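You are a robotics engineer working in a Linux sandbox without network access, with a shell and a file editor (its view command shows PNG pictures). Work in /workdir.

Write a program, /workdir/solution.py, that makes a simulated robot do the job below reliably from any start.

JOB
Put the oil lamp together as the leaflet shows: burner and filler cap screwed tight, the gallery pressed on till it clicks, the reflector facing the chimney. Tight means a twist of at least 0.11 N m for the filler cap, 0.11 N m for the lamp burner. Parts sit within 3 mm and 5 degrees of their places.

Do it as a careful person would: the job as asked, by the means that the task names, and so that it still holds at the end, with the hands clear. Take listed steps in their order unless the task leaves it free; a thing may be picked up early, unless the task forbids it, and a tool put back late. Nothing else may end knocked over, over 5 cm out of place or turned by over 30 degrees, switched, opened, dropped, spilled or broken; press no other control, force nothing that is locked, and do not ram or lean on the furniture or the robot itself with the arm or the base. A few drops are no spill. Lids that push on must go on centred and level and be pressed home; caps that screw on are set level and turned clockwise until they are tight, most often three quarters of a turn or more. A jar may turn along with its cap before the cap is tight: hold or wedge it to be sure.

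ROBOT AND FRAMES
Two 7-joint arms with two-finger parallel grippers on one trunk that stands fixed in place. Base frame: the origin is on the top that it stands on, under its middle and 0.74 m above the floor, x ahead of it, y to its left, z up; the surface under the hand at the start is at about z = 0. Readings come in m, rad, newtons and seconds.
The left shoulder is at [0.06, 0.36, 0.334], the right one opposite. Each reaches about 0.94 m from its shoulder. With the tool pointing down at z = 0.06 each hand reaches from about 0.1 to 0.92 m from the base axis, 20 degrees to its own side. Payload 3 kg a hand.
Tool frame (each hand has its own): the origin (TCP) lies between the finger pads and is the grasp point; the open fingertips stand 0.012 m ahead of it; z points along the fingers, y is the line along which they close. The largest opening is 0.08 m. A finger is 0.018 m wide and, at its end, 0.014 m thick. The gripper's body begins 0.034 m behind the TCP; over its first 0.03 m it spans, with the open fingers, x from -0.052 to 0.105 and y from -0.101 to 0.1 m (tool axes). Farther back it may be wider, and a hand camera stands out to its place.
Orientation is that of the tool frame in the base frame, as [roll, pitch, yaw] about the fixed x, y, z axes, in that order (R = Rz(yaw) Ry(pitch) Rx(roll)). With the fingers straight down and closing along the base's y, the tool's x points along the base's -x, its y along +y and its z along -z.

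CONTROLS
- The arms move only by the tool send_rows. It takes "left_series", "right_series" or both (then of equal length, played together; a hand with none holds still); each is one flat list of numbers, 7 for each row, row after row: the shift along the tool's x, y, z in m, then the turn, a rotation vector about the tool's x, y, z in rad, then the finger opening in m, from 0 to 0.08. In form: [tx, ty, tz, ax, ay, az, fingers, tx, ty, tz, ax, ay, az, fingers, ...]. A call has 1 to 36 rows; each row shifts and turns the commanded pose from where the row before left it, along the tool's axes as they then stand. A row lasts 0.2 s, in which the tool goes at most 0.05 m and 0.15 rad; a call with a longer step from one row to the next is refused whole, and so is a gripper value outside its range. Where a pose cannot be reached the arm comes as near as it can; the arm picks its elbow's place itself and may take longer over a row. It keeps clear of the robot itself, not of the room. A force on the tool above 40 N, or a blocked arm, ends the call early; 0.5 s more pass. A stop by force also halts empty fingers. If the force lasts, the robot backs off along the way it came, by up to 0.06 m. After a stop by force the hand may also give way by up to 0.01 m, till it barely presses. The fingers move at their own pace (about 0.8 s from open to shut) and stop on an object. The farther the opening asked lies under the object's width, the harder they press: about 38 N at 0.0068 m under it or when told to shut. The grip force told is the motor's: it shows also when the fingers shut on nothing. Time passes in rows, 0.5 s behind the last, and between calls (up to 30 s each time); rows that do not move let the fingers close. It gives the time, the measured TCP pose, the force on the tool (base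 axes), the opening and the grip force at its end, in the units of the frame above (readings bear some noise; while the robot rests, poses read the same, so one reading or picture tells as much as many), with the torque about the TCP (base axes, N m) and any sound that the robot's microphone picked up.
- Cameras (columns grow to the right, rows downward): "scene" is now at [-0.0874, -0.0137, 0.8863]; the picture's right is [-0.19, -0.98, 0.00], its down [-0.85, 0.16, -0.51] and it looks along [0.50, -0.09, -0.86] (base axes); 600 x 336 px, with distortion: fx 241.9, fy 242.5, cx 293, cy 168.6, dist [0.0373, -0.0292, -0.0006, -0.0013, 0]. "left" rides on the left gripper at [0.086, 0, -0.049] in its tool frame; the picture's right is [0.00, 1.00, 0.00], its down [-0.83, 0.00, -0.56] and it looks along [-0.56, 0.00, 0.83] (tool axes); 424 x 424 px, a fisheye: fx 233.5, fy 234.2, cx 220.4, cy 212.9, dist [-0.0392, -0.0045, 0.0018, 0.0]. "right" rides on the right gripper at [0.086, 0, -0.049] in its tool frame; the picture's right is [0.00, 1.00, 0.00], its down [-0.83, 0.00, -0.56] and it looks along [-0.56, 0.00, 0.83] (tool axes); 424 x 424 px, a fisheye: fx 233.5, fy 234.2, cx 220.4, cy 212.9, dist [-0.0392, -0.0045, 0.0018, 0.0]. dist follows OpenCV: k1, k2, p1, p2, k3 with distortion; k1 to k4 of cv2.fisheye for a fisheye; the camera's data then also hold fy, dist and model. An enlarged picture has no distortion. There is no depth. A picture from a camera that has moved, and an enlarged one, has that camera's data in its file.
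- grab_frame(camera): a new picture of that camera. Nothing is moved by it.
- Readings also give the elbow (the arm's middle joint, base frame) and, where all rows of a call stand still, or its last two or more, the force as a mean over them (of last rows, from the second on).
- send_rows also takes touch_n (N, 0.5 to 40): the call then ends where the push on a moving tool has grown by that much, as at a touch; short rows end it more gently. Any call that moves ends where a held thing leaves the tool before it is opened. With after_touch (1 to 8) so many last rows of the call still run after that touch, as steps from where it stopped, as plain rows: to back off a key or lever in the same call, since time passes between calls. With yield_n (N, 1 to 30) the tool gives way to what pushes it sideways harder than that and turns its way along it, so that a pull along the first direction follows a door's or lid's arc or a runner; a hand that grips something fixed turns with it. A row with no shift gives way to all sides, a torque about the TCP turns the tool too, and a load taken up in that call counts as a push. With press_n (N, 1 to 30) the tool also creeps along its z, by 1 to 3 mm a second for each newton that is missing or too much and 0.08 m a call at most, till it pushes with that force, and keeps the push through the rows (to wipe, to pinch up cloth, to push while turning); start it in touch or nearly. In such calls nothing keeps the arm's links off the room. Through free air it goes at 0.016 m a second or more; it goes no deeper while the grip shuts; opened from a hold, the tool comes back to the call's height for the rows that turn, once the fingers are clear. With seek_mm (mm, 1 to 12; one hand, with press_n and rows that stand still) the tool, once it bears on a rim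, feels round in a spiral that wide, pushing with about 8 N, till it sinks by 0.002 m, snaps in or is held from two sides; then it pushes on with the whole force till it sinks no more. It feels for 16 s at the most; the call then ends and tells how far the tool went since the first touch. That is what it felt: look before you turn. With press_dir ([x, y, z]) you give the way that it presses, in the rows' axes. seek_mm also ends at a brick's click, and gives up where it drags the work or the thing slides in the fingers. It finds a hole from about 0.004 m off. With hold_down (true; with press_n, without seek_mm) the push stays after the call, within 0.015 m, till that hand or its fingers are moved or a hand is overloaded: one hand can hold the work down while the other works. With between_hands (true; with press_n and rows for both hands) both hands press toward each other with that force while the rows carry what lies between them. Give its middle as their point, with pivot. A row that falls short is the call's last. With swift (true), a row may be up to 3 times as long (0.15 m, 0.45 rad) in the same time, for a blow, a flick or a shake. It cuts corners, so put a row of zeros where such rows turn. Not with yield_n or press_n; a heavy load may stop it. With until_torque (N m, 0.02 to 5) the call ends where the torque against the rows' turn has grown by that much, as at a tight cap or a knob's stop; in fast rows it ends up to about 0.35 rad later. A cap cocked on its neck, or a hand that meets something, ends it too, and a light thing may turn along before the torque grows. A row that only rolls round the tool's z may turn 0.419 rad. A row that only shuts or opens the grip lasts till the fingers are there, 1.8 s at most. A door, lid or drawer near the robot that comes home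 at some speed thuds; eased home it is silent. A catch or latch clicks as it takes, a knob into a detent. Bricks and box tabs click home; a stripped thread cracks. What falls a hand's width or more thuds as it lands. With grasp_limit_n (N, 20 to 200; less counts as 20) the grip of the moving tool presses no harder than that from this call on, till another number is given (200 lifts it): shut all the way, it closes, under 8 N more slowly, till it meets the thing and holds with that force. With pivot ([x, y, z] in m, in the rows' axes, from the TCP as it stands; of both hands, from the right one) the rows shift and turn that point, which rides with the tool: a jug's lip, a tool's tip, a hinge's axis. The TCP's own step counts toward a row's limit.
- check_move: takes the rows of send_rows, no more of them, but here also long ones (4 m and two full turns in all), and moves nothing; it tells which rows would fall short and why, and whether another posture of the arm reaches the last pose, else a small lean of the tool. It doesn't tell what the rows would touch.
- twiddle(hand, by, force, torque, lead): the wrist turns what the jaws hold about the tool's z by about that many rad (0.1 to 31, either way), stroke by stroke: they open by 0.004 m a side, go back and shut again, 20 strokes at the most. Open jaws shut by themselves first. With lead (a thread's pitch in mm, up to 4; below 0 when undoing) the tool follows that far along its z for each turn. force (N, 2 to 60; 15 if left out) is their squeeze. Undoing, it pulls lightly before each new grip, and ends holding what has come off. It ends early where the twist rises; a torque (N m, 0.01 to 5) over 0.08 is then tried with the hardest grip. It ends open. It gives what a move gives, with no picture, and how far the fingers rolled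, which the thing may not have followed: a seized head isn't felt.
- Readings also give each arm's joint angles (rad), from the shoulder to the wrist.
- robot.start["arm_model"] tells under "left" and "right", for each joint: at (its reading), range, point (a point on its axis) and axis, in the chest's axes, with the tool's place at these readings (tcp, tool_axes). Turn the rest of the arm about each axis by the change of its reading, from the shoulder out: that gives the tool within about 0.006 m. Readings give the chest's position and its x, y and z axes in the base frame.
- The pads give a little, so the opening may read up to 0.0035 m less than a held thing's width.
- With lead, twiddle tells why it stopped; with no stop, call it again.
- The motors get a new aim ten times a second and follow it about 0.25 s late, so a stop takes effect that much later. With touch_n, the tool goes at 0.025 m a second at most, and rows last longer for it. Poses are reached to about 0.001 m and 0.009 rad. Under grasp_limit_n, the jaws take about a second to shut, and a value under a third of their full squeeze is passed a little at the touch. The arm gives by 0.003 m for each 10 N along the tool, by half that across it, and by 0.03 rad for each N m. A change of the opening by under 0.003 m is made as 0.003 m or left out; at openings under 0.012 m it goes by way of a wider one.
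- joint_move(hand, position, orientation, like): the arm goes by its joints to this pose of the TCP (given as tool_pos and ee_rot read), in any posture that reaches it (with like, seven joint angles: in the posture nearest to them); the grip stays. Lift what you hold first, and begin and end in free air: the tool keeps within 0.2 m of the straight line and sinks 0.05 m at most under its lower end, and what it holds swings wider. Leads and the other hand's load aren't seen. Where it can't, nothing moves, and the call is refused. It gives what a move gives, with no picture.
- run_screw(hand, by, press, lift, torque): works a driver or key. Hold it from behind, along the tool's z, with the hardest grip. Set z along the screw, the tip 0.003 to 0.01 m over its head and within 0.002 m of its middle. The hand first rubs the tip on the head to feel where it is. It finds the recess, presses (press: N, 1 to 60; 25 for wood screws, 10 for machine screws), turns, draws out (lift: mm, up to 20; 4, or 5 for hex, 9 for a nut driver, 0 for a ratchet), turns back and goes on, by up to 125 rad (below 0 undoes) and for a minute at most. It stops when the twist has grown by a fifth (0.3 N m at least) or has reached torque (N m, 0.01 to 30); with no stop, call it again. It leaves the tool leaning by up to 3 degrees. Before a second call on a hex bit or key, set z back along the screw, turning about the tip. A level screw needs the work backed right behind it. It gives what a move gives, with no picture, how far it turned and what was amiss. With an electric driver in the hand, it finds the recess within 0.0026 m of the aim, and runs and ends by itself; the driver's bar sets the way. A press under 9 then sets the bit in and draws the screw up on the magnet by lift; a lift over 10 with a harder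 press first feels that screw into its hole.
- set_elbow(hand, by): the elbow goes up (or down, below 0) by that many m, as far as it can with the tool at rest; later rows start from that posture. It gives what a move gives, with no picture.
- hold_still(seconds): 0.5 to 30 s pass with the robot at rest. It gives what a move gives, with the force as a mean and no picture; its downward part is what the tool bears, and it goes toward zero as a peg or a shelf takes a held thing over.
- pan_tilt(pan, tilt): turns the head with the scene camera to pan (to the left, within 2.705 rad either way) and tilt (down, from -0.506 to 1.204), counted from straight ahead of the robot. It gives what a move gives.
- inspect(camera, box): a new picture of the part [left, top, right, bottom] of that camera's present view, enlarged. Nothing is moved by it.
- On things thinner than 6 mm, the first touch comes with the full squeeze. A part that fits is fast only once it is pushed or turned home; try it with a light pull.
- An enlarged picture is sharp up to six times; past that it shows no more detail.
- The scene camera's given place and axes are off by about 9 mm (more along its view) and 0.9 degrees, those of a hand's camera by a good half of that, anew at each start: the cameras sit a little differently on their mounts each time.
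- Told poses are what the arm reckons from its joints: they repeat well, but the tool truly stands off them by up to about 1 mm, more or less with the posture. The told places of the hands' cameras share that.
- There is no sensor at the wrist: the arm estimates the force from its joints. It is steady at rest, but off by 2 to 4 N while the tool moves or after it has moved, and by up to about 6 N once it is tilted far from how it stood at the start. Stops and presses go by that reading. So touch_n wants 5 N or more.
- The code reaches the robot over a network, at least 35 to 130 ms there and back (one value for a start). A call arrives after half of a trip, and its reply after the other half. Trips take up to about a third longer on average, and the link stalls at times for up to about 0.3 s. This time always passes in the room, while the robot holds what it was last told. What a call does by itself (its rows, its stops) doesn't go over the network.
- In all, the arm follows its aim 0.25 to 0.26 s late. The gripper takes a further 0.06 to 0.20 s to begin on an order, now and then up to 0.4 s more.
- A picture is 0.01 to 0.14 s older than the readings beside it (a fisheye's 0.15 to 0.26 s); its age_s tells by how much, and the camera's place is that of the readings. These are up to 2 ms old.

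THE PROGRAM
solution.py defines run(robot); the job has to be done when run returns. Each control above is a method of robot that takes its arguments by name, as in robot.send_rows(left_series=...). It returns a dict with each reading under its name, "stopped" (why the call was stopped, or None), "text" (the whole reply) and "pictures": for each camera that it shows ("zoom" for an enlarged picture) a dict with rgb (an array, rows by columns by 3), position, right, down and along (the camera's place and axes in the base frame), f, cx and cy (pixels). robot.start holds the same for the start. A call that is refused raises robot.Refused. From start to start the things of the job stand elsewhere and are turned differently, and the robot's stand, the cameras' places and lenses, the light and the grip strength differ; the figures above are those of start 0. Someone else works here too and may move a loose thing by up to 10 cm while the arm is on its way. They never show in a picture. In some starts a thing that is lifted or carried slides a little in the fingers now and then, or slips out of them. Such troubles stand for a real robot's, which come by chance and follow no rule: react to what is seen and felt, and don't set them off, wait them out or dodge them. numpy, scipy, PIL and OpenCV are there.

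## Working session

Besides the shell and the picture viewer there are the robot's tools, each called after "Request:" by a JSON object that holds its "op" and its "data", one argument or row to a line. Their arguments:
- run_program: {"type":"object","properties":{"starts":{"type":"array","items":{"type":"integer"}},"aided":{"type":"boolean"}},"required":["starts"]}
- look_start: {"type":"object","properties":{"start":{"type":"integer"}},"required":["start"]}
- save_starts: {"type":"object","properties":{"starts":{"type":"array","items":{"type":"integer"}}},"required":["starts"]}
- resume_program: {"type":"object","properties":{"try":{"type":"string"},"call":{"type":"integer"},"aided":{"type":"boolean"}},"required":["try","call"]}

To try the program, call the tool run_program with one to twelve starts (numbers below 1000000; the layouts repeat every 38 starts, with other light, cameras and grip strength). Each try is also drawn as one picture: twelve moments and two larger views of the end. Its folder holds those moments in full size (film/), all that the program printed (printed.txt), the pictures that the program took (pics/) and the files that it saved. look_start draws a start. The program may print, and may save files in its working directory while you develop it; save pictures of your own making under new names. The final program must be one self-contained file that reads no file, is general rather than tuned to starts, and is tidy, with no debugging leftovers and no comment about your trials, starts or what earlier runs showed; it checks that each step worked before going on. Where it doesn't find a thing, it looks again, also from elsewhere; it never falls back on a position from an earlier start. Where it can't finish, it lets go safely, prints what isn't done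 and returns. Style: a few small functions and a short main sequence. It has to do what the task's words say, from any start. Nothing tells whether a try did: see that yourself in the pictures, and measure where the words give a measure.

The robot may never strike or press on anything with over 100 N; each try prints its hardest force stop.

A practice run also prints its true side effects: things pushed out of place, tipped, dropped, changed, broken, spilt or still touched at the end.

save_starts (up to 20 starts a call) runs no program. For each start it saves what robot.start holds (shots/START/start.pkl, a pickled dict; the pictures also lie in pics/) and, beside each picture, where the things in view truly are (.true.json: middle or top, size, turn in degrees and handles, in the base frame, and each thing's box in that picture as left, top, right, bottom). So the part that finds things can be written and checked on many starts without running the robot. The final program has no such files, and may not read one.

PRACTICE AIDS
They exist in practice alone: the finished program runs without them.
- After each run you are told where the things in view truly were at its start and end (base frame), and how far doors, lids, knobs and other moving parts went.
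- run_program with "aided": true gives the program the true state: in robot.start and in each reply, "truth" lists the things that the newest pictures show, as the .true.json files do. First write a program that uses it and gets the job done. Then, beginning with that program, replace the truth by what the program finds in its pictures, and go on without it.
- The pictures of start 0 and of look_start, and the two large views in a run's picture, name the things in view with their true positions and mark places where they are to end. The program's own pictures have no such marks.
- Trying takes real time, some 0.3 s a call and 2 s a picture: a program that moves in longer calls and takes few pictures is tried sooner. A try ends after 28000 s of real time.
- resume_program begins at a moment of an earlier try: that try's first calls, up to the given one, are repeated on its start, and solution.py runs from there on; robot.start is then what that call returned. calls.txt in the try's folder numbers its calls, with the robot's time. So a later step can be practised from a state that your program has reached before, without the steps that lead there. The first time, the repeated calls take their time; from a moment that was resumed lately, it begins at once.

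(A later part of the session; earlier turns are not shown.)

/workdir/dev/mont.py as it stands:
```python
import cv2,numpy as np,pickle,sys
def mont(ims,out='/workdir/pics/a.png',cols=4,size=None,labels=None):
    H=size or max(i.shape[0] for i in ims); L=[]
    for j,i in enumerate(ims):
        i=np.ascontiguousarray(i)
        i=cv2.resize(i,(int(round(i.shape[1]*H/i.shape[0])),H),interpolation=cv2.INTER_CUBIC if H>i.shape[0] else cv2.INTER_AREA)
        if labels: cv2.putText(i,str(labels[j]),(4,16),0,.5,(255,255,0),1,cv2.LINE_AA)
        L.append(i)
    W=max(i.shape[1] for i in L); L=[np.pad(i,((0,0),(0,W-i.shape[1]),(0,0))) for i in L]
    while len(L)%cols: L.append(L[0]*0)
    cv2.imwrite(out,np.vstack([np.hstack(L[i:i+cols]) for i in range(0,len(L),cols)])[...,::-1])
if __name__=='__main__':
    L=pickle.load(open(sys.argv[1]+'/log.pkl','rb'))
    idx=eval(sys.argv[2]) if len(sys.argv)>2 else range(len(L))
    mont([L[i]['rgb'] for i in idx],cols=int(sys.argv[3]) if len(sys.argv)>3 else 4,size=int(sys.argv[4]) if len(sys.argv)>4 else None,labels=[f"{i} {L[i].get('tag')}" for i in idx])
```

```bash
cd /workdir && cat src/g_cell.py src/h_look.py
```

```text
# ---------------------------------------------------------------- the robot among the things

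READY = np.array([0.39, 0, 0, 1.7, 0, 1.4, 0.39])
PARKED = np.array([-1.2, -0.25, 0, 0.95, 0, 2.6, -0.2])


def stations(arm, goal):
    """Postures that a route may pass: its two ends, the same lifted, and a scatter between them and READY."""
    ends, random = [arm.joints, goal], np.random.default_rng(len(arm.failures))
    lifted = [nearest_posture(raised(link_frames(end, arm.side)[TOOL], height), arm.side, end)
              for end in ends for height in (50, 110, 180, 260)]
    scatter = random.dirichlet([0.5] * 3, 150) @ [*ends, READY] + random.normal(size=(150, 7)) * random.random((150, 1)) / 2
    inside = ((scatter > LIMITS[:, 0] + 0.1) & (scatter < LIMITS[:, 1] - 0.1)).all(1)
    return np.array([*ends, *[joints for joints in lifted if joints is not None], *scatter[inside]])


def route(arm, goal, obstacles):
    """The stations on the shortest high and clear path. A link is checked only once it lies on the best path."""
    nodes, boxes = stations(arm, goal), arm.boxes()
    gaps = gap(link_frames(nodes, arm.side), boxes, obstacles)
    least = min(3, gaps[:2].min() - 2)
    nodes = np.vstack([nodes[:2], nodes[2:][gaps[2:] > least + 8]])
    tips = link_frames(nodes, arm.side)[TOOL, :, :3, 3]
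    low, doubt = np.clip((260 - tips[:, 2]) / 150, 0, 1), arm.doubt(nodes) + strain(nodes) / 8
    strides = (abs(nodes[:, None] - nodes) / (1, 1, 1, 1, 2, 2, 4)).max(2)
    costs = 0.5 + strides + (low[:, None] + low) * norm(tips[:, None, :2] - tips[:, :2], axis=2) / 100 + doubt[:, None] + doubt
    checked = np.zeros(costs.shape, bool)
    for _ in range(1000):
        totals, onward = dijkstra(costs * np.where(checked, 1, 1.3), indices=1, return_predecessors=True)
        if totals[0] > 1e6:
            break
        path = [0]
        while path[-1] != 1:
            path.append(onward[path[-1]])
        unchecked = [(a, b) for a, b in zip(path, path[1:]) if not checked[a, b]]
        if not unchecked:
            print('    route', _, path, round(totals[0], 1), gaps[:2].round())  # DBG
            return nodes[path[1:]]
        a, b = unchecked[0]
        steps = np.linspace(nodes[a], nodes[b], int(strides[a, b] / 0.04) + 3)
        room = gap(link_frames(steps, arm.side), boxes, obstacles)
        costs[a, b] = costs[b, a] = costs[a, b] + 1e6 * (room.min() < least) + np.exp((8 - room.clip(0)) / 8).sum()
        checked[a, b] = checked[b, a] = True
    raise Trouble("there is no clear route")


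class Cell:
    """Both arms, the poses of the things on the table by their shapes, and the parts that are on the lamp."""

    def __init__(self, robot):
        self.robot = robot
        self.arms = [Arm(robot, "left", 1), Arm(robot, "right", -1)]
        self.places, self.fitted = {}, []
        self.sightings, self.errors = {}, []

    def sighted(self, shape, place):
        """Note where the head's camera shows a thing, allowing for that camera's errors found so far."""
        self.sightings[shape] = place
        weights = [1 / (norm(spot - place[:2, 3]) ** 2 + 1) for spot, _ in self.errors]
        error = np.average([error for _, error in self.errors], 0, weights) if weights else (0, 0)
        self.places[shape] = pose((*error, 0)) @ place

    def measured(self, shape, place):
        """Note where a hand's camera shows a thing."""
        sighting = self.sightings.pop(shape, None)
        if sighting is not None and shape in self.places and norm((place - self.places[shape])[:2, 3]) < (15 if self.errors else 40):
            self.errors.append((sighting[:2, 3], (place - sighting)[:2, 3]))
        self.places[shape] = place
        for thing in self.sightings.items():
            self.sighted(*thing)

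    def forget(self, shape):
        self.places.pop(shape, None)
        self.sightings.pop(shape, None)

    def missing(self):
        used = [part.shape for part in self.fitted + [arm.held for arm in self.arms] if part]
        return [shape for shape in THINGS if shape not in self.places and shape not in used]

    def seat(self, part):
        return self.places[FONT] @ part.seat

    def things(self, without=None):
        on_lamp = [(part.shape, self.seat(part)) for part in self.fitted if FONT in self.places]
        return [thing for thing in [*self.places.items(), *on_lamp] if thing[0] is not without]

    def lamp(self, without=None):
        """The font and the parts on it, as one shape."""
        shape = FONT
        for part in self.fitted:
            shape = shape if part is without else shape.plus(part.shape, part.seat)
        return shape

    def obstacles(self, arm, without=None, other=PARKED):
        """What this arm has to keep clear of while the other arm is in the posture `other`."""
        things = [balls(moved(place, shape.surface), 5 * (shape in self.sightings)) for shape, place in self.things(without)]
        return np.vstack([*things, *[rod(*fixture) for fixture in FIXTURES], arm_balls(other, -arm.side) + (0, 0, 0, 20)])

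    def other(self, arm):
        return self.arms[arm is self.arms[0]]

    def travel(self, arm, goal):
        if abs(arm.joints - goal).max() > 0.02:
            for joints in route(arm, goal, self.obstacles(arm, other=self.other(arm).joints)):
                arm.swing(joints)

    @staticmethod
    def parked(arm):
        return abs(arm.joints - PARKED).max() < 0.3

    def park(self, arm):
        if not self.parked(arm):
            self.travel(arm, PARKED)

    def go(self, arm, goal):
        self.park(self.other(arm))
        self.travel(arm, goal)


@dataclass
class Way:
    """A clear approach: from the posture `hover` straight down to the pose `tool`."""
    cost: float
    tool: np.ndarray
    hover: np.ndarray


def approach(arm, tool, lift, fingers, obstacles):
    """The way down to a tool pose from `lift` above it, or None if it is out of reach or not clear."""
    low = nearest_posture(tool, arm.side)
    hover = None if low is None else nearest_posture(raised(tool, lift), arm.side, low)
    if hover is None or abs(hover - low).max() > 0.8:
        return None
    frames = link_frames(np.linspace(low, hover, 5), arm.side)
    tight = gap(frames, fingers, obstacles).min()
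    room = gap(frames, ARM_BOXES, obstacles).min() if tight > 0.5 else 0
    if room > 3:
        return Way(max(strain(low), strain(hover)) + 3 * np.exp(-room / 8) + np.exp(-tight / 3) + arm.doubt(hover), tool, hover)


def best_approach(arm, tools, lift, fingers, obstacles):
    ways = [approach(arm, tool, lift, fingers, obstacles) for tool in tools]
    return min(filter(None, ways), key=lambda way: way.cost, default=None)


# ---------------------------------------------------------------- measuring with a hand's camera

SEEN = 0.42


def best_of(options):
    """Of (merit, ...) tuples, the one with the highest merit."""
    return max(options, key=lambda option: option[0], default=(0, None))


def corners_of(shape, place):
    return moved(place, shape.surface[::5])


def rests(shape):
    """Poses in which a thing may rest on the table, each with what speaks against it."""
    count = 96 if shape is LEAFLET else 24
    headings = spin("z", np.arange(count) * 2 * np.pi / count)
    if shape not in ROUND:
        return [(place, 0) for place in headings]
    outline = np.vstack([solid.outline for solid in shape.solids])
    hull, found = ConvexHull(np.vstack([outline, outline * (-1, 1)])), [(np.eye(4), 0.3 * (shape in HOLDERS))]
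    for (outward, up, offset), ends in zip(hull.equations, hull.points[hull.simplices]):
        tilt = np.arctan2(outward, -up)
        if 1 < tilt < 2.2 and norm(ends[0] - ends[1]) > 8:
            found += [(place, 0.08) for place in headings @ pose((0, 0, -offset)) @ spin("y", tilt)]
    return found


def fit_resting(view, shape, guess, reach):
    """How well the picture bears out a thing that rests within `reach` of the guess, and its pose."""
    upright, pivot = guess[2, 2] > 0.9, pose(moved(guess, shape.middle)[0] * (1, 1, 0))
    turn = 0 if upright and shape in ROUND else min(0.3, reach / shape.radius + 0.05)
    lean = 0.02 * (upright and shape is WICK)
    start = search(view, shape, guess, (reach, reach, 0, 0, 0, turn), pivot)
    place = refine([view], shape, start, (3, 3, 0.3, lean, lean, turn / 4), start @ inv(guess) @ pivot)
    return agreement(view, shape, place), place


def fit_in_holder(view, shape, holder):
    """The same for a part that stands in its holder, which looks alike from both ends."""
    guesses = holder @ spin("z", np.array([0, np.pi])) @ HOLDERS[shape][1]
    play = (0, 1.5, 0, 0.025, 0, 0.04) if shape is REFLECTOR else (3, 3, 0, 0, 0, 0)
    view = view.around(view.project(corners_of(shape, guesses).reshape(-1, 3)), 30)
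    places = [refine([view], shape, guess, np.array(play) / 2 + (0.3, 0.3, 0.3, 0.005, 0.005, 0),
                     start=search(view, shape, guess, play)) for guess in guesses]
    STATE['other'] = min([agreement(view, shape, place) for place in places])  # DBG
    return best_of((agreement(view, shape, place), place) for place in places)


def viewpoint(cell, arm, spot, offset, roll):
    """A clear posture with the tool pointing down at `offset` (in its own axes) from a spot, its last joint near `roll`."""
    obstacles = cell.obstacles(arm)
    for extra in (0, 60, 120):
        tools = pose(spot + (0, 0, extra)) @ spin("z", np.arange(18) * np.pi / 9) @ DOWN @ pose(offset)
        ways = [way for tool in tools if (way := approach(arm, tool, 0, arm.boxes()[len(ARM_BOXES):], obstacles))]
        if any(way.cost < 1.5 for way in ways):
            break
    if not ways:
        raise Trouble("there is no clear place to look from")
    return min(ways, key=lambda way: way.cost + abs(way.hover[6] - roll)).hover


def calibrate_on_font(cell, arm):
    """Find how the hand's camera sits on its mount, by looking at the font from several sides."""
    views, places = [], []
    for offset, roll in (((20, -60, -270), -2.6), ((-30, 60, -180), -1.3), ((-30, 60, -270), 0), ((20, -60, -180), 1.3)):
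        cell.go(arm, viewpoint(cell, arm, cell.places[FONT][:3, 3], offset, roll))
        views.append(arm.look(corners_of(FONT, cell.places[FONT]), 35, cell.things(FONT)))
        start = search(views[-1], FONT, cell.places[FONT], (45, 45, 10, 0, 0, 0.15))
        places.append(refine(views[-1:], FONT, start, (3, 3, 3, 0.015, 0.015, 0.03)))
        log(views[-1], 'cal', FONT, places[-1])  # DBG
    correction, font = calibrate(views, FONT, places)
    print('cal', six(correction), six(font), [round(agreement(v, FONT, font), 2) for v in views])  # DBG
    if min(agreement(view, FONT, font) for view in views) < SEEN:
        cell.forget(FONT)
        raise Trouble("the font is not where it was seen")
    arm.correction = arm.correction @ correction
    cell.measured(FONT, font)


def measure_loose(cell, arm, shape):
    """Measure a part that is to be picked up. True if it rests about as it was thought to."""
    guess = cell.places[shape]
    view = arm.look(corners_of(shape, guess), 30, cell.things(shape))
    if shape is REFLECTOR:
        _, cell.places[BLOCK] = fit_resting(view, BLOCK, guess @ inv(HOLDERS[shape][1]), 20)
        quality, place = fit_in_holder(view, shape, cell.places[BLOCK])
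        print('  block', round(_, 2), round(STATE['other'], 2), true(BLOCK))  # DBG
    else:
        quality, place = fit_resting(view, shape, guess, 28)
    print('  loose', six(place), six(inv(guess) @ place)[:2], round(quality, 2), true(shape))  # DBG
    if quality < 0.55 and shape in ROUND and place[2, 3] < 40:
        spot = moved(place, shape.middle)[0]
        others = [(doubt, *fit_resting(view, shape, pose((spot - moved(rest, shape.middle)[0]) * (1, 1, 0)) @ rest, 10))
                  for rest, doubt in rests(shape)]
        quality, place = best_of([(quality, place)] + [(merit - doubt, other) for doubt, merit, other in others])
        print('  other', place[:3, 2], round(quality, 2), round(max(m for d, m, o in others if d), 2))  # DBG
    log(view, 'loose', shape, place)  # DBG
    if quality < SEEN:
        cell.forget(shape)
        raise Trouble("it is not where it was seen")
    cell.measured(shape, place)
    return norm(corners_of(shape, place) - corners_of(shape, guess), axis=1).max() < 15 and place[:3, 2] @ guess[:3, 2] > 0.98


def measure_mouth(cell, arm, part):
    """Measure the lamp close to the part's seat, and return the view."""
    lamp, guess, seat = cell.lamp(part), cell.places[FONT], cell.seat(part)
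    pivot = raised(seat, part.entry)
    aim = corners_of(part.shape, seat) if part in cell.fitted else moved(seat, np.array([(0, 0, 10), (0, 0, part.entry)]))
    hidden = [t for t in cell.things(FONT) if t[0] in cell.places or t[0] is part.shape]
    view = arm.look(aim, 25 if part in cell.fitted else 40, hidden)
    start = search(view, lamp, guess, (6, 6, 0, 0, 0, 0), pivot)
    font = refine([view], lamp, guess, (3, 3, 0.3, 0, 0, 0.01), pivot, start)
    print('  mouth', six(inv(pivot) @ font @ inv(guess) @ pivot), round(agreement(view, lamp, font), 2))  # DBG
    log(view, 'close', lamp, font)  # DBG
    if agreement(view, lamp, font) < SEEN:
        cell.forget(FONT)
        raise Trouble("the lamp is not where it was seen")
    cell.places[FONT] = font
    return view


def measure_held(arm):
    """Measure how the part sits in the fingers, where it may have slid or tipped."""
    shape = arm.held.shape
    view = arm.look(corners_of(shape, arm.tool @ arm.grip), 10)
    guess = arm.tool @ arm.grip
    places = [refine([view], shape, guess, (x / 2, 0.3, z / 2, 0.004, tilt / 2, 0.004), arm.tool,
                     search(view, shape, guess, (x, 0, z * (z > 1), 0, tilt * (tilt > 0.01), 0), arm.tool))
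              for x, z, tilt in ((1.5, 0.8, 0.008), (3, 12, 0.008), (3, 12, 0.25))]
    merits = [agreement(view, shape, place) - 0.06 * freedom for freedom, place in enumerate(places)]
    place = places[np.argmax(merits)]
    print('  held', np.argmax(merits), *[(six(inv(arm.tool) @ p @ inv(guess) @ arm.tool)[[0, 1, 2, 4]].round(1).tolist(), round(agreement(view, shape, p), 2)) for p in places])  # DBG
    log(view, 'held', shape, place)  # DBG
    arm.grip = inv(arm.tool) @ place


def measure_fitted(cell, arm, part):
    """How high a part on the lamp stands above its seat."""
    view = measure_mouth(cell, arm, part)
    seat = cell.seat(part)
    view.screens = cell.things(part.shape) + view.screens[-1:]
    start = search(view, part.shape, raised(seat, 5), (1.5, 1.5, 10, 0, 0, 0))
    place = refine([view], part.shape, seat, (0.3, 0.3, 5, 0.02, 0.02, 0.02 * (part.shape not in ROUND)), start=start)
    print('  fitted', six(inv(seat) @ place), round(agreement(view, part.shape, place), 2), true(part.shape))  # DBG
    log(view, 'fitted', part.shape, place)  # DBG
    return (place - seat)[2, 3]
```

```bash
cd /workdir && cat src/i_find.py src/j_job.py
```

```text
# ---------------------------------------------------------------- finding things

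THINGS = (LEAFLET, FONT, BLOCK, REFLECTOR, RACK, WICK, CHIMNEY, BURNER, GALLERY, CAP, SIEVE, SPREADER)
FOUND = 1.1


def top_view(views, low, high):
    """Views from one spot, joined into one that looks straight down and shows a millimetre of the table per pixel."""
    eye, size = views[0].eye, (int(high[1] - low[1]), int(high[0] - low[0]))
    place, centre = pose(eye) @ spin("z", -np.pi / 2) @ spin("x", np.pi), (high - eye[:2])[::-1]

    def lens(focal, middle):
        return np.array([(focal, 0, middle[0]), (0, focal, middle[1]), (0, 0, 1)])
    total = 0
    for view in views:
        weight = np.outer(*map(np.hanning, view.size[::-1]))[..., None] * (view.focal / 500) ** 6
        warp = lens(eye[2], centre) @ place[:3, :3].T @ view.pose[:3, :3] @ inv(lens(view.focal, view.centre))
        total = total + cv2.warpPerspective(np.dstack([view.rgb * weight, weight]).astype(np.float32), warp, size)
    return View((total[..., :3] / (total[..., 3:] + 1e-12)).astype(np.uint8), eye[2], centre, place)


def colour_masks(rgb):
    """Which pixels have which colour, judged against the table's green."""
    logs = np.log(cv2.GaussianBlur(rgb.astype(np.float32), (0, 0), 1) + 6)
    tint = logs[..., ::2] - logs[..., 1:2]
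    green = tint[(tint < -0.12).all(-1)]
    red, blue = np.moveaxis(tint - (np.median(green, axis=0) if len(green) else 0), -1, 0)
    grey = (red > 0.1) & (blue > 0.7 * red) & (blue > 0.1) & (blue < 0.48)
    masks = {"paper": grey, "red": (red > 0.9) & (blue > -0.2), "wood": (red > 0.3) & (red < 0.65) & (abs(blue + 0.1) < 0.2),
             "glass": (red < 0.18) & (blue > 0.08) & (blue > 1.4 * red + 0.01), "brass": blue < -0.33, "steel": grey}
    return {colour: cv2.morphologyEx((mask & rgb.any(-1)).astype(np.uint8), cv2.MORPH_OPEN, np.ones((3, 3)))
            for colour, mask in masks.items()}


def silhouette(view, solid, place):
    return cv2.convexHull(view.project(moved(place, solid.skin)).astype(np.float32))


def centroid(outline):
    moments = cv2.moments(outline)
    return np.array([moments["m10"], moments["m01"]]) / moments["m00"]


def overlap(a, b):
    shared = cv2.intersectConvexConvex(a, b)[0]
    return shared / (cv2.contourArea(a) + cv2.contourArea(b) - shared)


def fit_patch(view, shape, patch):
    """The merit and the pose of the shape that best explains a patch of its colour."""
    body, guesses = shape.solids[0], []
    for place, doubt in rests(shape):
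        for _ in range(2):
            here, there = (view.on_level(centroid(o), shape.middle[2]) for o in (silhouette(view, body, place), patch))
            place = pose(there - here) @ place
        guesses.append((overlap(silhouette(view, body, place), patch) - doubt, place))
    guesses = sorted(guesses, key=lambda guess: -guess[0])[:24 if shape is FONT else 4]
    view = view.around(patch[:, 0], 60).reduced(120 / shape.radius)
    return best_of((share + quality, place) for share, guess in guesses if share > 0.4
                   for quality, place in [fit_resting(view, shape, guess, 5 + shape.radius / 15)])


def patches_of(cell, view, mask, colour):
    """Outlines of the patches in a colour's mask that no known thing explains."""
    for shape, place in cell.things():
        for solid in shape.solids:
            if solid.colour == colour or solid.colour not in ("wood", "glass", "brass"):
                outline = silhouette(view, solid, place).astype(np.int32)
                cv2.polylines(cv2.fillConvexPoly(mask, outline, 0), [outline], True, 0, 9)
    contours, _ = cv2.findContours(mask, cv2.RETR_LIST, cv2.CHAIN_APPROX_SIMPLE)
    return [cv2.convexHull(contour).astype(np.float32) for contour in contours if cv2.contourArea(contour, True) < -50]


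def find_things(cell, view, record):
    """Search a top view for the things that are missing, colour by colour, and record where each one is."""
    for colour, mask in colour_masks(view.rgb).items():
        view.screens = cell.things()
        for shape, (holder, _) in HOLDERS.items():
            if colour == "glass" and shape in cell.missing() and holder in cell.places:
                quality, place = fit_in_holder(view, shape, cell.places[holder])
                found_hook(view, shape, place, quality, True)  # DBG
                if quality > SEEN:
                    record(shape, place)
        patches = patches_of(cell, view, mask, colour)
        fits = [(*fit_patch(view, shape, patch), shape, index) for index, patch in enumerate(patches)
                for shape in cell.missing() if shape.solids[0].colour == colour and shape is not REFLECTOR
                and 0.15 < cv2.contourArea(patch) / shape.radius ** 2 < 8]
        for merit, place, shape, index in sorted(fits, key=lambda fit: -fit[0]):
            found_hook(view, shape, place, merit, merit > 0.85 and patches[index] is not None and shape not in cell.places)  # DBG
            if merit > FOUND and patches[index] is not None and shape not in cell.places and place[0, 3] < 730:
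                record(shape, place)
                patches[index] = None


def survey(cell):
    """Raise both hands out of the way and find what the head's camera shows."""
    robot = cell.robot
    for arm in sorted(cell.arms, key=lambda arm: arm.side * arm.tool[1, 3]):
        arm.glide(raised(arm.tool, max(1, 400 - arm.tool[2, 3])), step=40)
        cell.travel(arm, READY)
    robot.pan_tilt(pan=0, tilt=1.15)
    picture = robot.grab_frame(camera="scene")["pictures"]["scene"]
    whole, half = view_of(picture), picture["f"] * np.array([0.28, 0.157])
    middles = whole.project(np.array([(x, y, 0) for x in (110, 320, 550, 880) for y in (390, 10, -370)]))
    boxes = np.c_[middles - half, middles + half].clip(0, np.tile(whole.size, 2)).astype(int).tolist()
    tiles = [view_of(robot.inspect(camera="scene", box=box_)["pictures"]["zoom"]) for box_ in boxes]
    for v in [whole] + tiles: log(v, 'A')  # DBG
    cell.places, cell.sightings, cell.errors = {}, {}, []
    find_things(cell, top_view([whole, *tiles], np.array([-40, -700]), np.array([1250, 700])), cell.sighted)


def look_around(cell, wanted, near):
    """Look down with a free hand's camera, from near a spot outwards, until the wanted things are found."""
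    grid = [np.array([x, y, 0.0]) for x in (130, 330, 530) for y in (-480, -240, 0, 240, 480)]
    spots = [near * (1, 1, 0), *sorted(grid, key=lambda spot: norm(spot - near))]
    for roll, spot in product((-2.2, 0.8), spots):
        if not set(wanted) & set(cell.missing()):
            break
        arm = min(cell.arms, key=lambda arm: (arm.held is not None, -arm.side * spot[1] + 200 * cell.parked(arm)))
        with suppress(Trouble):
            cell.go(arm, viewpoint(cell, arm, spot, (0, 0, -330), roll))
            view = arm.look(spot, 190)
            log(view, 'hand')  # DBG
            find_things(cell, top_view([view], spot[:2] - 260, spot[:2] + 260), cell.measured)


# ---------------------------------------------------------------- the job

LEAD = 2.0


def way_to_seat(cell, arm, part, grip):
    return best_approach(arm, cell.seat(part) @ part.turns() @ grip, part.entry + 35,
                         finger_boxes(part.width, part.width + 8), cell.obstacles(arm, part.shape))


def choose_grip(cell, part):
    """The arm and the way down to a grip with which the part can be both taken and fitted."""
    options = []
    for tilt, penalty in part.tilts():
        if options and min(options)[0] < penalty + 1:
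            break
        for arm, grip in product(cell.arms, part.grips(tilt)):
            tools = [t for t in cell.places[part.shape] @ part.turns() @ grip if abs(t[2, 1]) < 0.15 and t[2, 2] < -0.2]
            take = best_approach(arm, tools, 60, finger_boxes(part.width, min(80, part.width + 22)),
                                 cell.obstacles(arm, part.shape))
            put = take and way_to_seat(cell, arm, part, grip)
            if put:
                options.append((take.cost + put.cost + penalty, len(options), arm, take))
    if not options:
        raise Trouble("there is no clear way to grip it")
    return min(options)[2:]


def pick(cell, part):
    """Take the part from the table, and return the arm that holds it."""
    for _ in range(3):
        arm, way = choose_grip(cell, part)
        grip = inv(cell.places[part.shape]) @ way.tool
        print(part.name, arm.name, 'cost', round(way.cost, 2), 'tilt', round(np.arccos(min(1, -way.tool[2, 2])), 2), way.hover.round(2), STATE.get('clock'))  # DBG
        cell.go(arm, way.hover)
        if measure_loose(cell, arm, part.shape):
            break
    place = cell.places[part.shape]
    arm.opening = min(80, part.width + 22)
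    arm.glide(raised(place @ grip, 28), step=9)
    if not arm.glide(place @ grip, step=4, touch_n=10)["stopped"]:
        arm.set_fingers(0, grasp_limit_n=200 if part.fastening == "click" else 30)
    print('  grip', round(arm.width, 1))  # DBG
    if abs(arm.width + 1 - part.width) < min(3.5, part.width - 2):
        arm.held, arm.grip = part, inv(arm.tool) @ place
        cell.forget(part.shape)
    else:
        arm.set_fingers(part.width + 22)
    arm.glide(raised(arm.tool, 60))
    if arm.held is None:
        raise Trouble("the fingers missed it")
    return arm


def lower(arm, part, goal):
    """Let the held part down into its seat, feeling for the way in if it catches on a rim."""
    def height():
        return ((arm.tool - goal) @ arm.grip)[2, 3]
    down = (-goal[2, :3]).tolist()
    arm.glide(raised(goal, part.entry + 4))
    arm.look(goal[:3, 3], 40)
    print('  over', ((arm.tool - goal) @ arm.grip)[:3, 3])  # DBG
    for _ in range(3):
        reply = arm.glide(raised(arm.tool, part.rest / 2 - 1 - height()), step=3, touch_n=8)
        print('  in', STATE['n'], ((arm.tool - goal) @ arm.grip)[:3, 3], arm.force, bool(reply['stopped']))  # DBG
        if height() > part.rest + 2:
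            reply = arm.follow([arm.tool] * 5, press_n=10, seek_mm=4, press_dir=down)
            print('  seek', STATE['n'], ((arm.tool - goal) @ arm.grip)[:3, 3], arm.force, str(reply['stopped'])[30:50])  # DBG
        if height() < part.rest + 2:
            break
    if part.fastening == "click":
        arm.follow([arm.tool] * 8, press_n=28, press_dir=down)
        print('  press', ((arm.tool - goal) @ arm.grip)[:3, 3], arm.force, arm.heard)  # DBG
    return height() < part.rest + 2


def insert(cell, arm, part):
    """Carry the held part to the lamp, put it in its seat and let go."""
    way = way_to_seat(cell, arm, part, inv(arm.grip))
    seat = inv(cell.places[FONT]) @ way.tool @ arm.grip
    cell.go(arm, way.hover)
    measure_held(arm)
    measure_mouth(cell, arm, part)
    goal = cell.places[FONT] @ seat @ inv(arm.grip)
    checkpoint(cell, goal)  # DBG
    if not lower(arm, part, goal):
        arm.glide(raised(goal, part.entry + 35), step=10)
        raise Trouble("it does not go in")
    arm.set_fingers(part.width + 8)
    arm.held = None
    cell.fitted.append(part)
    arm.glide(raised(arm.tool, 45))


def choose_arc(cell, part):
    """The arm, the way down and the angle for the longest clear stroke that turns the part clockwise."""
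    options, fingers = [], finger_boxes(part.width, part.width + 10)
    for arm, turn in product(cell.arms, part.turns()[::6]):
        joints = nearest_posture(cell.seat(part) @ turn @ part.grips(0)[0], arm.side)
        if joints is not None:
            rolled = np.tile(joints, (29, 1))
            rolled[:, 6] = np.linspace(-2.8, 1.4, 29)[::-arm.side]
            obstacles, run = cell.obstacles(arm, part.shape), []
            for tool in link_frames(rolled, arm.side)[TOOL]:
                way = approach(arm, tool, 45, fingers, obstacles)
                run = run + [way] if way and way.cost < 3 else []
                if len(run) > 8:
                    cost = max(way.cost for way in run) + 30 / len(run) + norm(arm.tool[:3, 3] - tool[:3, 3]) / 1000
                    options.append((cost, len(options), arm, run[0], 0.15 * (len(run) - 1)))
    if not options:
        raise Trouble("there is no room to turn it")
    return min(options)[2:]


def tighten(cell, part):
    """Run the part down its thread in long strokes, then pull it tight."""
    arm, way, arc = choose_arc(cell, part)
    grip = inv(cell.seat(part)) @ way.tool
    print('  arc', arm.name, round(arc, 2), way.hover, STATE.get('clock'))  # DBG
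    cell.go(arm, way.hover)
    arm.opening, resisted, tight = part.width + 10, False, False
    for _ in range(25):
        height = measure_fitted(cell, arm, part)
        start = raised(cell.seat(part) @ grip, height)
        arm.glide(start, step=8)
        before = arm.joints[6]
        if height > 0.8 and not resisted:
            arm.set_fingers(0, grasp_limit_n=20)
            resisted = arm.roll(min(arc, 2 * np.pi * (height - 0.3) / LEAD), press_n=4, until_torque=0.2)["stopped"]
            print('  turn', round(arm.joints[6] - before, 2), arm.force, arm.torque, bool(resisted))  # DBG
            arm.set_fingers(part.width + 10)
        else:
            reply = arm.read(cell.robot.twiddle(hand=arm.name, by=1.2, force=15, torque=0.25, lead=LEAD))
            print('  twiddle', STATE['n'], reply['fingers rolled'], reply['clock'])  # DBG
            resisted, tight = False, "twist" in str(reply["stopped"])
        if tight:
            break
        turned = rotation_vector(inv(start) @ arm.tool)[2]
        arm.roll(-((turned + 1) % (2 * np.pi) - 1))
    arm.glide(raised(arm.tool, 45))


def assemble(cell, part):
    for _ in range(4):
        try:
            if part not in cell.fitted:
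                insert(cell, next((arm for arm in cell.arms if arm.held is part), None) or pick(cell, part), part)
                checkpoint(cell)  # DBG
            if part.fastening == "screw":
                tighten(cell, part)
            arm = min(cell.arms, key=lambda arm: norm(arm.tool[:3, 3] - cell.seat(part)[:3, 3]))
            height = measure_fitted(cell, arm, part)
            checkpoint(cell)  # DBG
            return
        except Trouble as trouble:
            print(f"{part.name}: {trouble}")
            refind(cell)  # DBG
    raise Trouble(f"the {part.name} is not fitted")


def run(robot):
    cell = Cell(robot)
    survey(cell)
    for arm in cell.arms:
        for _ in range(3):  # DBG
            try: calibrate_on_font(cell, arm); break  # DBG
            except Trouble as t: print(t); refind(cell)  # DBG
    checkpoint(cell)  # DBG
    for part in PARTS:
        assemble(cell, part)
```

```bash
cd /workdir && cat dev/aided.py dev/wrap_aided.py dev/build.py dev/d1.py dev/show.py dev/sub.py
```

```text
"""dev wrapper: logging + truth survey"""
import re,sys,pickle,traceback,time; sys.path.insert(0,'/workdir/dev')
import numpy as np
import lamp as L
from lamp import *
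np.set_printoptions(precision=2,suppress=True,linewidth=200)
NAMES={'filler sieve':SIEVE,'filler cap':CAP,'round wick':WICK,'lamp burner':BURNER,'flame spreader':SPREADER,'chimney gallery':GALLERY,'glass chimney':CHIMNEY,'lamp reflector':REFLECTOR,'oil lamp font':FONT,'slotted block':BLOCK,'lamp parts rack':RACK,'lamp leaflet':LEAFLET}
KEY={v:k for k,v in NAMES.items()}
LOG=[]; STATE={}; TIMES={}
def six(T): return np.r_[T[:3,3],rotation_vector(T)*1e3]
def log(view,tag,shape=None,place=None):
    c=STATE.get('cell')
    LOG.append(dict(rgb=view.rgb,focal=view.focal,centre=view.centre,told=view.pose,view=view if tag=='cal' else None,pose=view.pose,tag=tag,shape=KEY.get(shape,'lamp'),place=place,
        fitted=[p.name for p in c.fitted] if c else [],font=c.places.get(FONT) if c else None,screens=[(KEY[s],p) for s,p in view.screens if s in KEY],
        arms=[(a.tool,a.width,a.joints,a.correction) for a in c.arms] if c else None,n=STATE.get('n')))
def sounds(r): return [k if v is None or v=='' else (k,str(v)[:200].split('; the commanded')[0]) for k,v in r.items() if 'joints allow' not in k and not k.startswith(('left_','right_','chest','head')) and k not in('clock','stopped','text','pictures','truth')]
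def places(T):
    W={}
    for n,sh in NAMES.items():
        if n not in T: continue
        t=T[n]; g=pose([*np.array(t['centre'][:2])*1e3,t['foot_top_z'][0]*1e3],[0,0,np.radians(t['yaw'])])
        if sh is FONT: g=g@pose([10.6,-7.3,0])
        if sh is REFLECTOR: g=g@pose([0,2.2,0])
        if sh is LEAFLET: g=g@spin('z',np.pi/2)
        W[sh]=g
    return W
def truth_survey(cell):
    import truth; T=truth.truth(STATE['start']%38) if 'truth' not in cell.robot.start else {t['name']:t for t in cell.robot.start['truth']}
    for a in cell.arms: a.swing(nearest_posture(pose((500,180*a.side,420))@DOWN,a.side))
    cell.robot.pan_tilt(pan=0,tilt=1.15); cell.robot.hold_still(seconds=.6)
    r=cell.robot.grab_frame(camera='scene'); P=r['pictures']['scene']; T.update({t['name']:t for t in r.get('truth',[])}); v=view_of(P); log(v,'scene')
    if STATE.get('tiles',True):
      for x,y in product((150,450),(400,130,-130,-400)):
        u=v.project(np.array([x,y,0.])); w=P['f']*.27; h=w*.56
        r=cell.robot.inspect(camera='scene',box=[int(u[0]-w),int(u[1]-h),int(u[0]+w),int(u[1]+h)]); T.update({t['name']:t for t in r.get('truth',[])})
        log(view_of(r['pictures']['zoom']),'tile')
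    STATE['truth']=T; cell.places=places(T)
CHECK={}
def checkpoint(c,extra=None):
    for e in LOG:
        if e['view'] is not None: e['pose']=e['view'].pose; e['view']=None
    CHECK[STATE['n']]=dict(places={KEY[s]:p for s,p in c.places.items()},fitted=[p.name for p in c.fitted],extra=extra,
        arms=[dict(correction=a.correction,bias=a.bias.copy(),looks=a.looks,grip=a.grip,opening=a.opening,held=a.held and a.held.name) for a in c.arms])
    pickle.dump(CHECK,open('check.pkl','wb')); print('  @',STATE['n'])
def restore_from(robot,run,n):
    k=pickle.load(open(f'/workdir/runs/{run}/check.pkl','rb'))[n]; P={p.name:p for p in PARTS}
    robot.start={**robot.start,'pictures':pickle.load(open('/workdir/shots/0/start.pkl','rb'))['pictures']}; STATE['n']=n
    c=Cell(robot); c.places={NAMES[s]:p for s,p in k['places'].items()}; c.fitted=[P[x] for x in k['fitted']]
    for a,d in zip(c.arms,k['arms']): a.__dict__.update(d); a.held=P.get(d['held']); a.read(robot.start)
    return c,k['extra']
def true(shape):
    t=STATE.get('now',{}).get(KEY[shape]); return '' if t is None else f"T{(np.array([*t['centre'],t['foot_top_z'][0]])*1e3).round().tolist()}"
def note(arm,r):
    STATE['clock']=r['clock']
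    if r.get('heard') or (r.get('stopped') and 'as was asked' not in r['stopped'] and 'amount asked' not in r['stopped'] and 'it sank' not in r['stopped']): print('  !',STATE.get('n'),r['clock'],r.get('heard'),str(r.get('stopped'))[:70],arm.joints,arm.told,arm.force)
    if arm.held is not None and arm.opening==0 and arm.width<arm.held.width-4 and not STATE.get('lost'): STATE['lost']=True; print('  ! LOST',STATE.get('n'),r['clock'],arm.width,arm.tool[:3,3])
def refind(cell):
    for a in cell.arms:
        if a.held is not None and a.width<a.held.width-4: a.held=None; a.set_fingers(80); STATE['lost']=False
    want=[s for s in [FONT]+[p.shape for p in PARTS if p not in cell.fitted and all(a.held is not p for a in cell.arms)] if s not in cell.places]
    if want:
        for a in cell.arms: cell.park(a)
        r=cell.robot.grab_frame(camera='scene'); log(view_of(r['pictures']['scene']),'scene'); W=places({t['name']:t for t in r['truth']})
        for t in r['truth']:
            if NAMES.get(t['name']) in want: print('  refind',{k:v for k,v in t.items() if k!='box'}); cell.places[NAMES[t['name']]]=W[NAMES[t['name']]]
L.found_hook=lambda *a:None
L.true,L.note,L.refind=true,note,refind
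L.six,L.log,L.sounds,L.checkpoint,L.STATE=six,log,sounds,checkpoint,STATE
class Counter:
    def __init__(s,r): s._r=r; s.start=r.start; s.Refused=r.Refused; STATE['n']=0
    def __getattr__(s,k):
        f=getattr(s._r,k)
        def g(**a):
            STATE['n']+=1; t=time.time()
            try:
                r=f(**a)
                for t_ in r.get('truth',[]) if k in('inspect','grab_frame') else []:
                    o=STATE.setdefault('now',{}).get(t_['name']); STATE['now'][t_['name']]=t_
                    if o and norm(np.subtract(o['centre'],t_['centre']))>.004 and abs(o['centre'][2]-t_['centre'][2])<.003 and t_['foot_top_z'][0]<.01: print('  ! MOVED',STATE['n'],t_['name'],o['centre'],t_['centre'],o['yaw'],t_['yaw'])
                return r
            finally: TIMES.setdefault(k,[]).append(time.time()-t)
        return g
_init=Cell.__init__
def init(self,robot): _init(self,robot); STATE['cell']=self
Cell.__init__=init
def main(robot,fn=None,aided=True):
    if aided: L.survey=truth_survey
    t=time.time(); out=sys.stdout; sys.stdout=open('out.txt','w',buffering=1)
    try: (fn or L.run)(Counter(robot))
    except Exception: traceback.print_exc(file=sys.stdout)
    for e in LOG:
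        v=e.pop('view')
        if v is not None: e['pose']=v.pose
    pickle.dump((LOG,STATE.get('truth')),open('log.pkl','wb')); sys.stdout=out; print(''.join(l[:110].rstrip()+'\n' for l in open('out.txt') if re.match(r'  ! (MOVED|LOST)|[\w .]+: |  REF',l))[-900:],end=''); print('real',round(time.time()-t),'cpu',round(time.process_time()),'calls',STATE['n'])
import sys; sys.path.insert(0,'/workdir/dev')
import aided
def run(robot): aided.main(robot)
import glob,sys
src=''.join(open(f).read() for f in sorted(glob.glob('/workdir/src/*.py')))
open('/workdir/dev/lamp.py','w').write(src.rstrip()+'\n')
from viz import *
import aided,glob,time,sys
from show import *
import lamp
class R:
    class Refused(Exception): pass
runs=sorted(glob.glob('/workdir/runs/020*')+glob.glob('/workdir/runs/017*')+glob.glob('/workdir/runs/016*'))
def cell0():
    r=R(); r.start=pickle.load(open('/workdir/shots/0/start.pkl','rb')); return Cell(r)
if __name__=='__main__':
  ims=[]
  for k in eval(sys.argv[1]):
    r=runs[k]; LOG,T=load(r); V=[view_at(e,False) for e in LOG if e['tag'] in('A','tile','scene','Ascene')][:13]
    if not V: continue
    v=top_view(V,np.array([-40,-700]),np.array([1250,700])); W=aided.places(T); c=cell0(); out=[]; t=time.time()
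    def hook(view,sh,p,merit,free):
        if not free: return
        e='?' if sh not in W else f"{norm((p-W[sh])[:2,3]):.0f}"
        if sh in W and sh not in ROUND: a=(heading(p)-heading(W[sh])); m=np.pi*(1+(sh in(FONT,REFLECTOR))); e+=f"/{np.degrees((a+m/2)%m-m/2):.0f}d"
        if p[2,2]<.9: e+='L'
        out.append(f"{aided.KEY[sh].split()[-1][:4]} {e} {merit:.2f}"+(f"({aided.STATE['other']:.2f})" if merit<1 and sh in HOLDERS else ''))
    lamp.found_hook=hook; find_things(c,v,c.sighted); print(k,r[-3:],[aided.KEY[s] for s in c.missing()],' | '.join(out),round(time.time()-t),flush=True)
    if len(sys.argv)>2:
        m=colour_masks(v.rgb); im=v.rgb//3
        for col,cc in dict(red=(255,0,0),brass=(255,255,0),wood=(200,120,60),steel=(200,200,200),glass=(0,120,255)).items(): im[m[col]>0]=cc
        v.screens=[]; ims+=[cv2.resize(x,None,fx=.6,fy=.6,interpolation=cv2.INTER_AREA) for x in (overlay(v,list(c.places.items()),1),im)]
  if ims: mont(ims,cols=2)
from viz import *
import aided,sys
from lamp import *
def load(run):
    import glob
    d=run if '/' in str(run) else glob.glob(f'/workdir/runs/{int(run):03d}_*')[0]
    return pickle.load(open(d+'/log.pkl','rb'))
def shape_of(e):
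    if e['shape']!='lamp': return aided.NAMES[e['shape']]
    sh=FONT
    for p in PARTS:
        if p.name in e['fitted']: sh=sh.plus(p.shape,p.seat)
    return sh
def view_at(e,fingers=True):
    v=View.__new__(View); v.rgb,v.focal,v.centre,v.told,v.pose=e['rgb'],e['focal'],e['centre'],e['told'],e['pose']; v.size=np.array(v.rgb.shape[1::-1])
    v.screens=[(aided.NAMES[n],p) for n,p in e['screens']]
    for tool,w,q,c in e['arms'] or []:
        if fingers and abs(tool@CAMERA-v.told).max()<15: v.screens.append((Shape(*[box(*zip(lo,hi),'black') for _,lo,hi,_ in finger_boxes(w,w)]),tool)); v.tool=tool
    return v
if __name__=='__main__':
    LOG,T=load(sys.argv[1])
    if len(sys.argv)<3: print(' '.join(f"{i}:{e['tag']}/{e['shape'].split()[-1]}@{e['n']}" for i,e in enumerate(LOG))); sys.exit()
    idx=list(eval(sys.argv[2])); sc=float(sys.argv[4]) if len(sys.argv)>4 else 1
    mont([overlay(view_at(LOG[i]),[(shape_of(LOG[i]),LOG[i]['place'])] if LOG[i]['place'] is not None and len(sys.argv)<6 else [],sc) for i in idx],cols=int(sys.argv[3]) if len(sys.argv)>3 else 4,labels=[f"{i} {LOG[i]['tag']}" for i in idx])
def sub(p,*pairs):
    p='/workdir/'+p; s=open(p).read()
    for a,b in pairs:
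        assert a in s,(p,a); s=s.replace(a,b)
    open(p,'w').write(s)
def between(p,a,b,new):
    p='/workdir/'+p; s=open(p).read(); i=s.index(a); j=s.index(b,i) if b else len(s); open(p,'w').write(s[:i]+new+s[j:])
```

```bash
cd /workdir/dev && cat viz.py && ls ../runs | tail -30 && python3 d1.py "[0,9,16]" 1
```

```text
import numpy as np,cv2,pickle
import lamp as L
from mont import mont
np.set_printoptions(precision=2,suppress=True,linewidth=170)
def overlay(view,items,scale=1.5,cols=((0,255,255),(255,0,255),(255,255,0),(255,255,255))):
    im=cv2.resize(view.rgb,None,fx=scale,fy=scale,interpolation=cv2.INTER_CUBIC)
    for k,(shape,T) in enumerate(items):
        P,_=view.edges(shape,T,5)
        for u in view.project(L.moved(T,P)): cv2.circle(im,tuple(np.round(((u+.5)*scale-.5)*16).astype(int).tolist()),10,cols[k%4],-1,cv2.LINE_AA,4)
    return im
def six(T): return np.r_[T[:3,3],L.rotation_vector(T)*1e3]
def calT(d): return L.pose(d[:3],d[3:]*1e-3)
012_start35
013_start13
014_start13
015_start7
016_start10
016_start26
016_start33
016_start5
017_start38
017_start48
017_start49
017_start55
017_start60
017_start62
017_start64
017_start74
018_start64
019_start64
020_start100
020_start102
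020_start110
020_start112
020_start113
020_start76
020_start77
020_start79
020_start84
020_start87
020_start95
020_start99
0 t10 ['filler sieve'] leaf 754/-24d 1.12 | font 19/-0d 1.73 | rack 19/-0d 1.74 | bloc 22/-0d 1.68 | refl 23/1d 0.57(0.17) | wick 17 0.88(0.08) | chim 19 1.39 | cap 19 1.78 | burn 17 1.74 | spre 19 1.56 | gall 22 1.77 11
9 t62 ['lamp leaflet'] leaf 739/-18d 1.05 | leaf 679/50d 0.91 | font 19/0d 1.70 | rack ? 1.83 | bloc 19/1d 1.72 | refl 18/1d 0.63(0.27) | wick 24 0.86(0.09) | chim 18 1.58 | cap 18 1.78 | burn 22 1.74 | spre 24 1.71 | gall 16 1.80 | siev 439 1.50 8
16 113 ['lamp leaflet'] leaf 651/-28d 1.09 | leaf 786/22d 1.07 | font 14/-1d 1.69 | rack 12/-0d 1.74 | bloc 16/-0d 1.70 | refl 15/-0d 0.58(0.29) | wick 11 0.85(0.08) | chim 16 1.51 | cap 12 1.87 | burn 12 1.79 | spre 12 1.73 | gall 16 1.79 | siev 495 1.50 12
```

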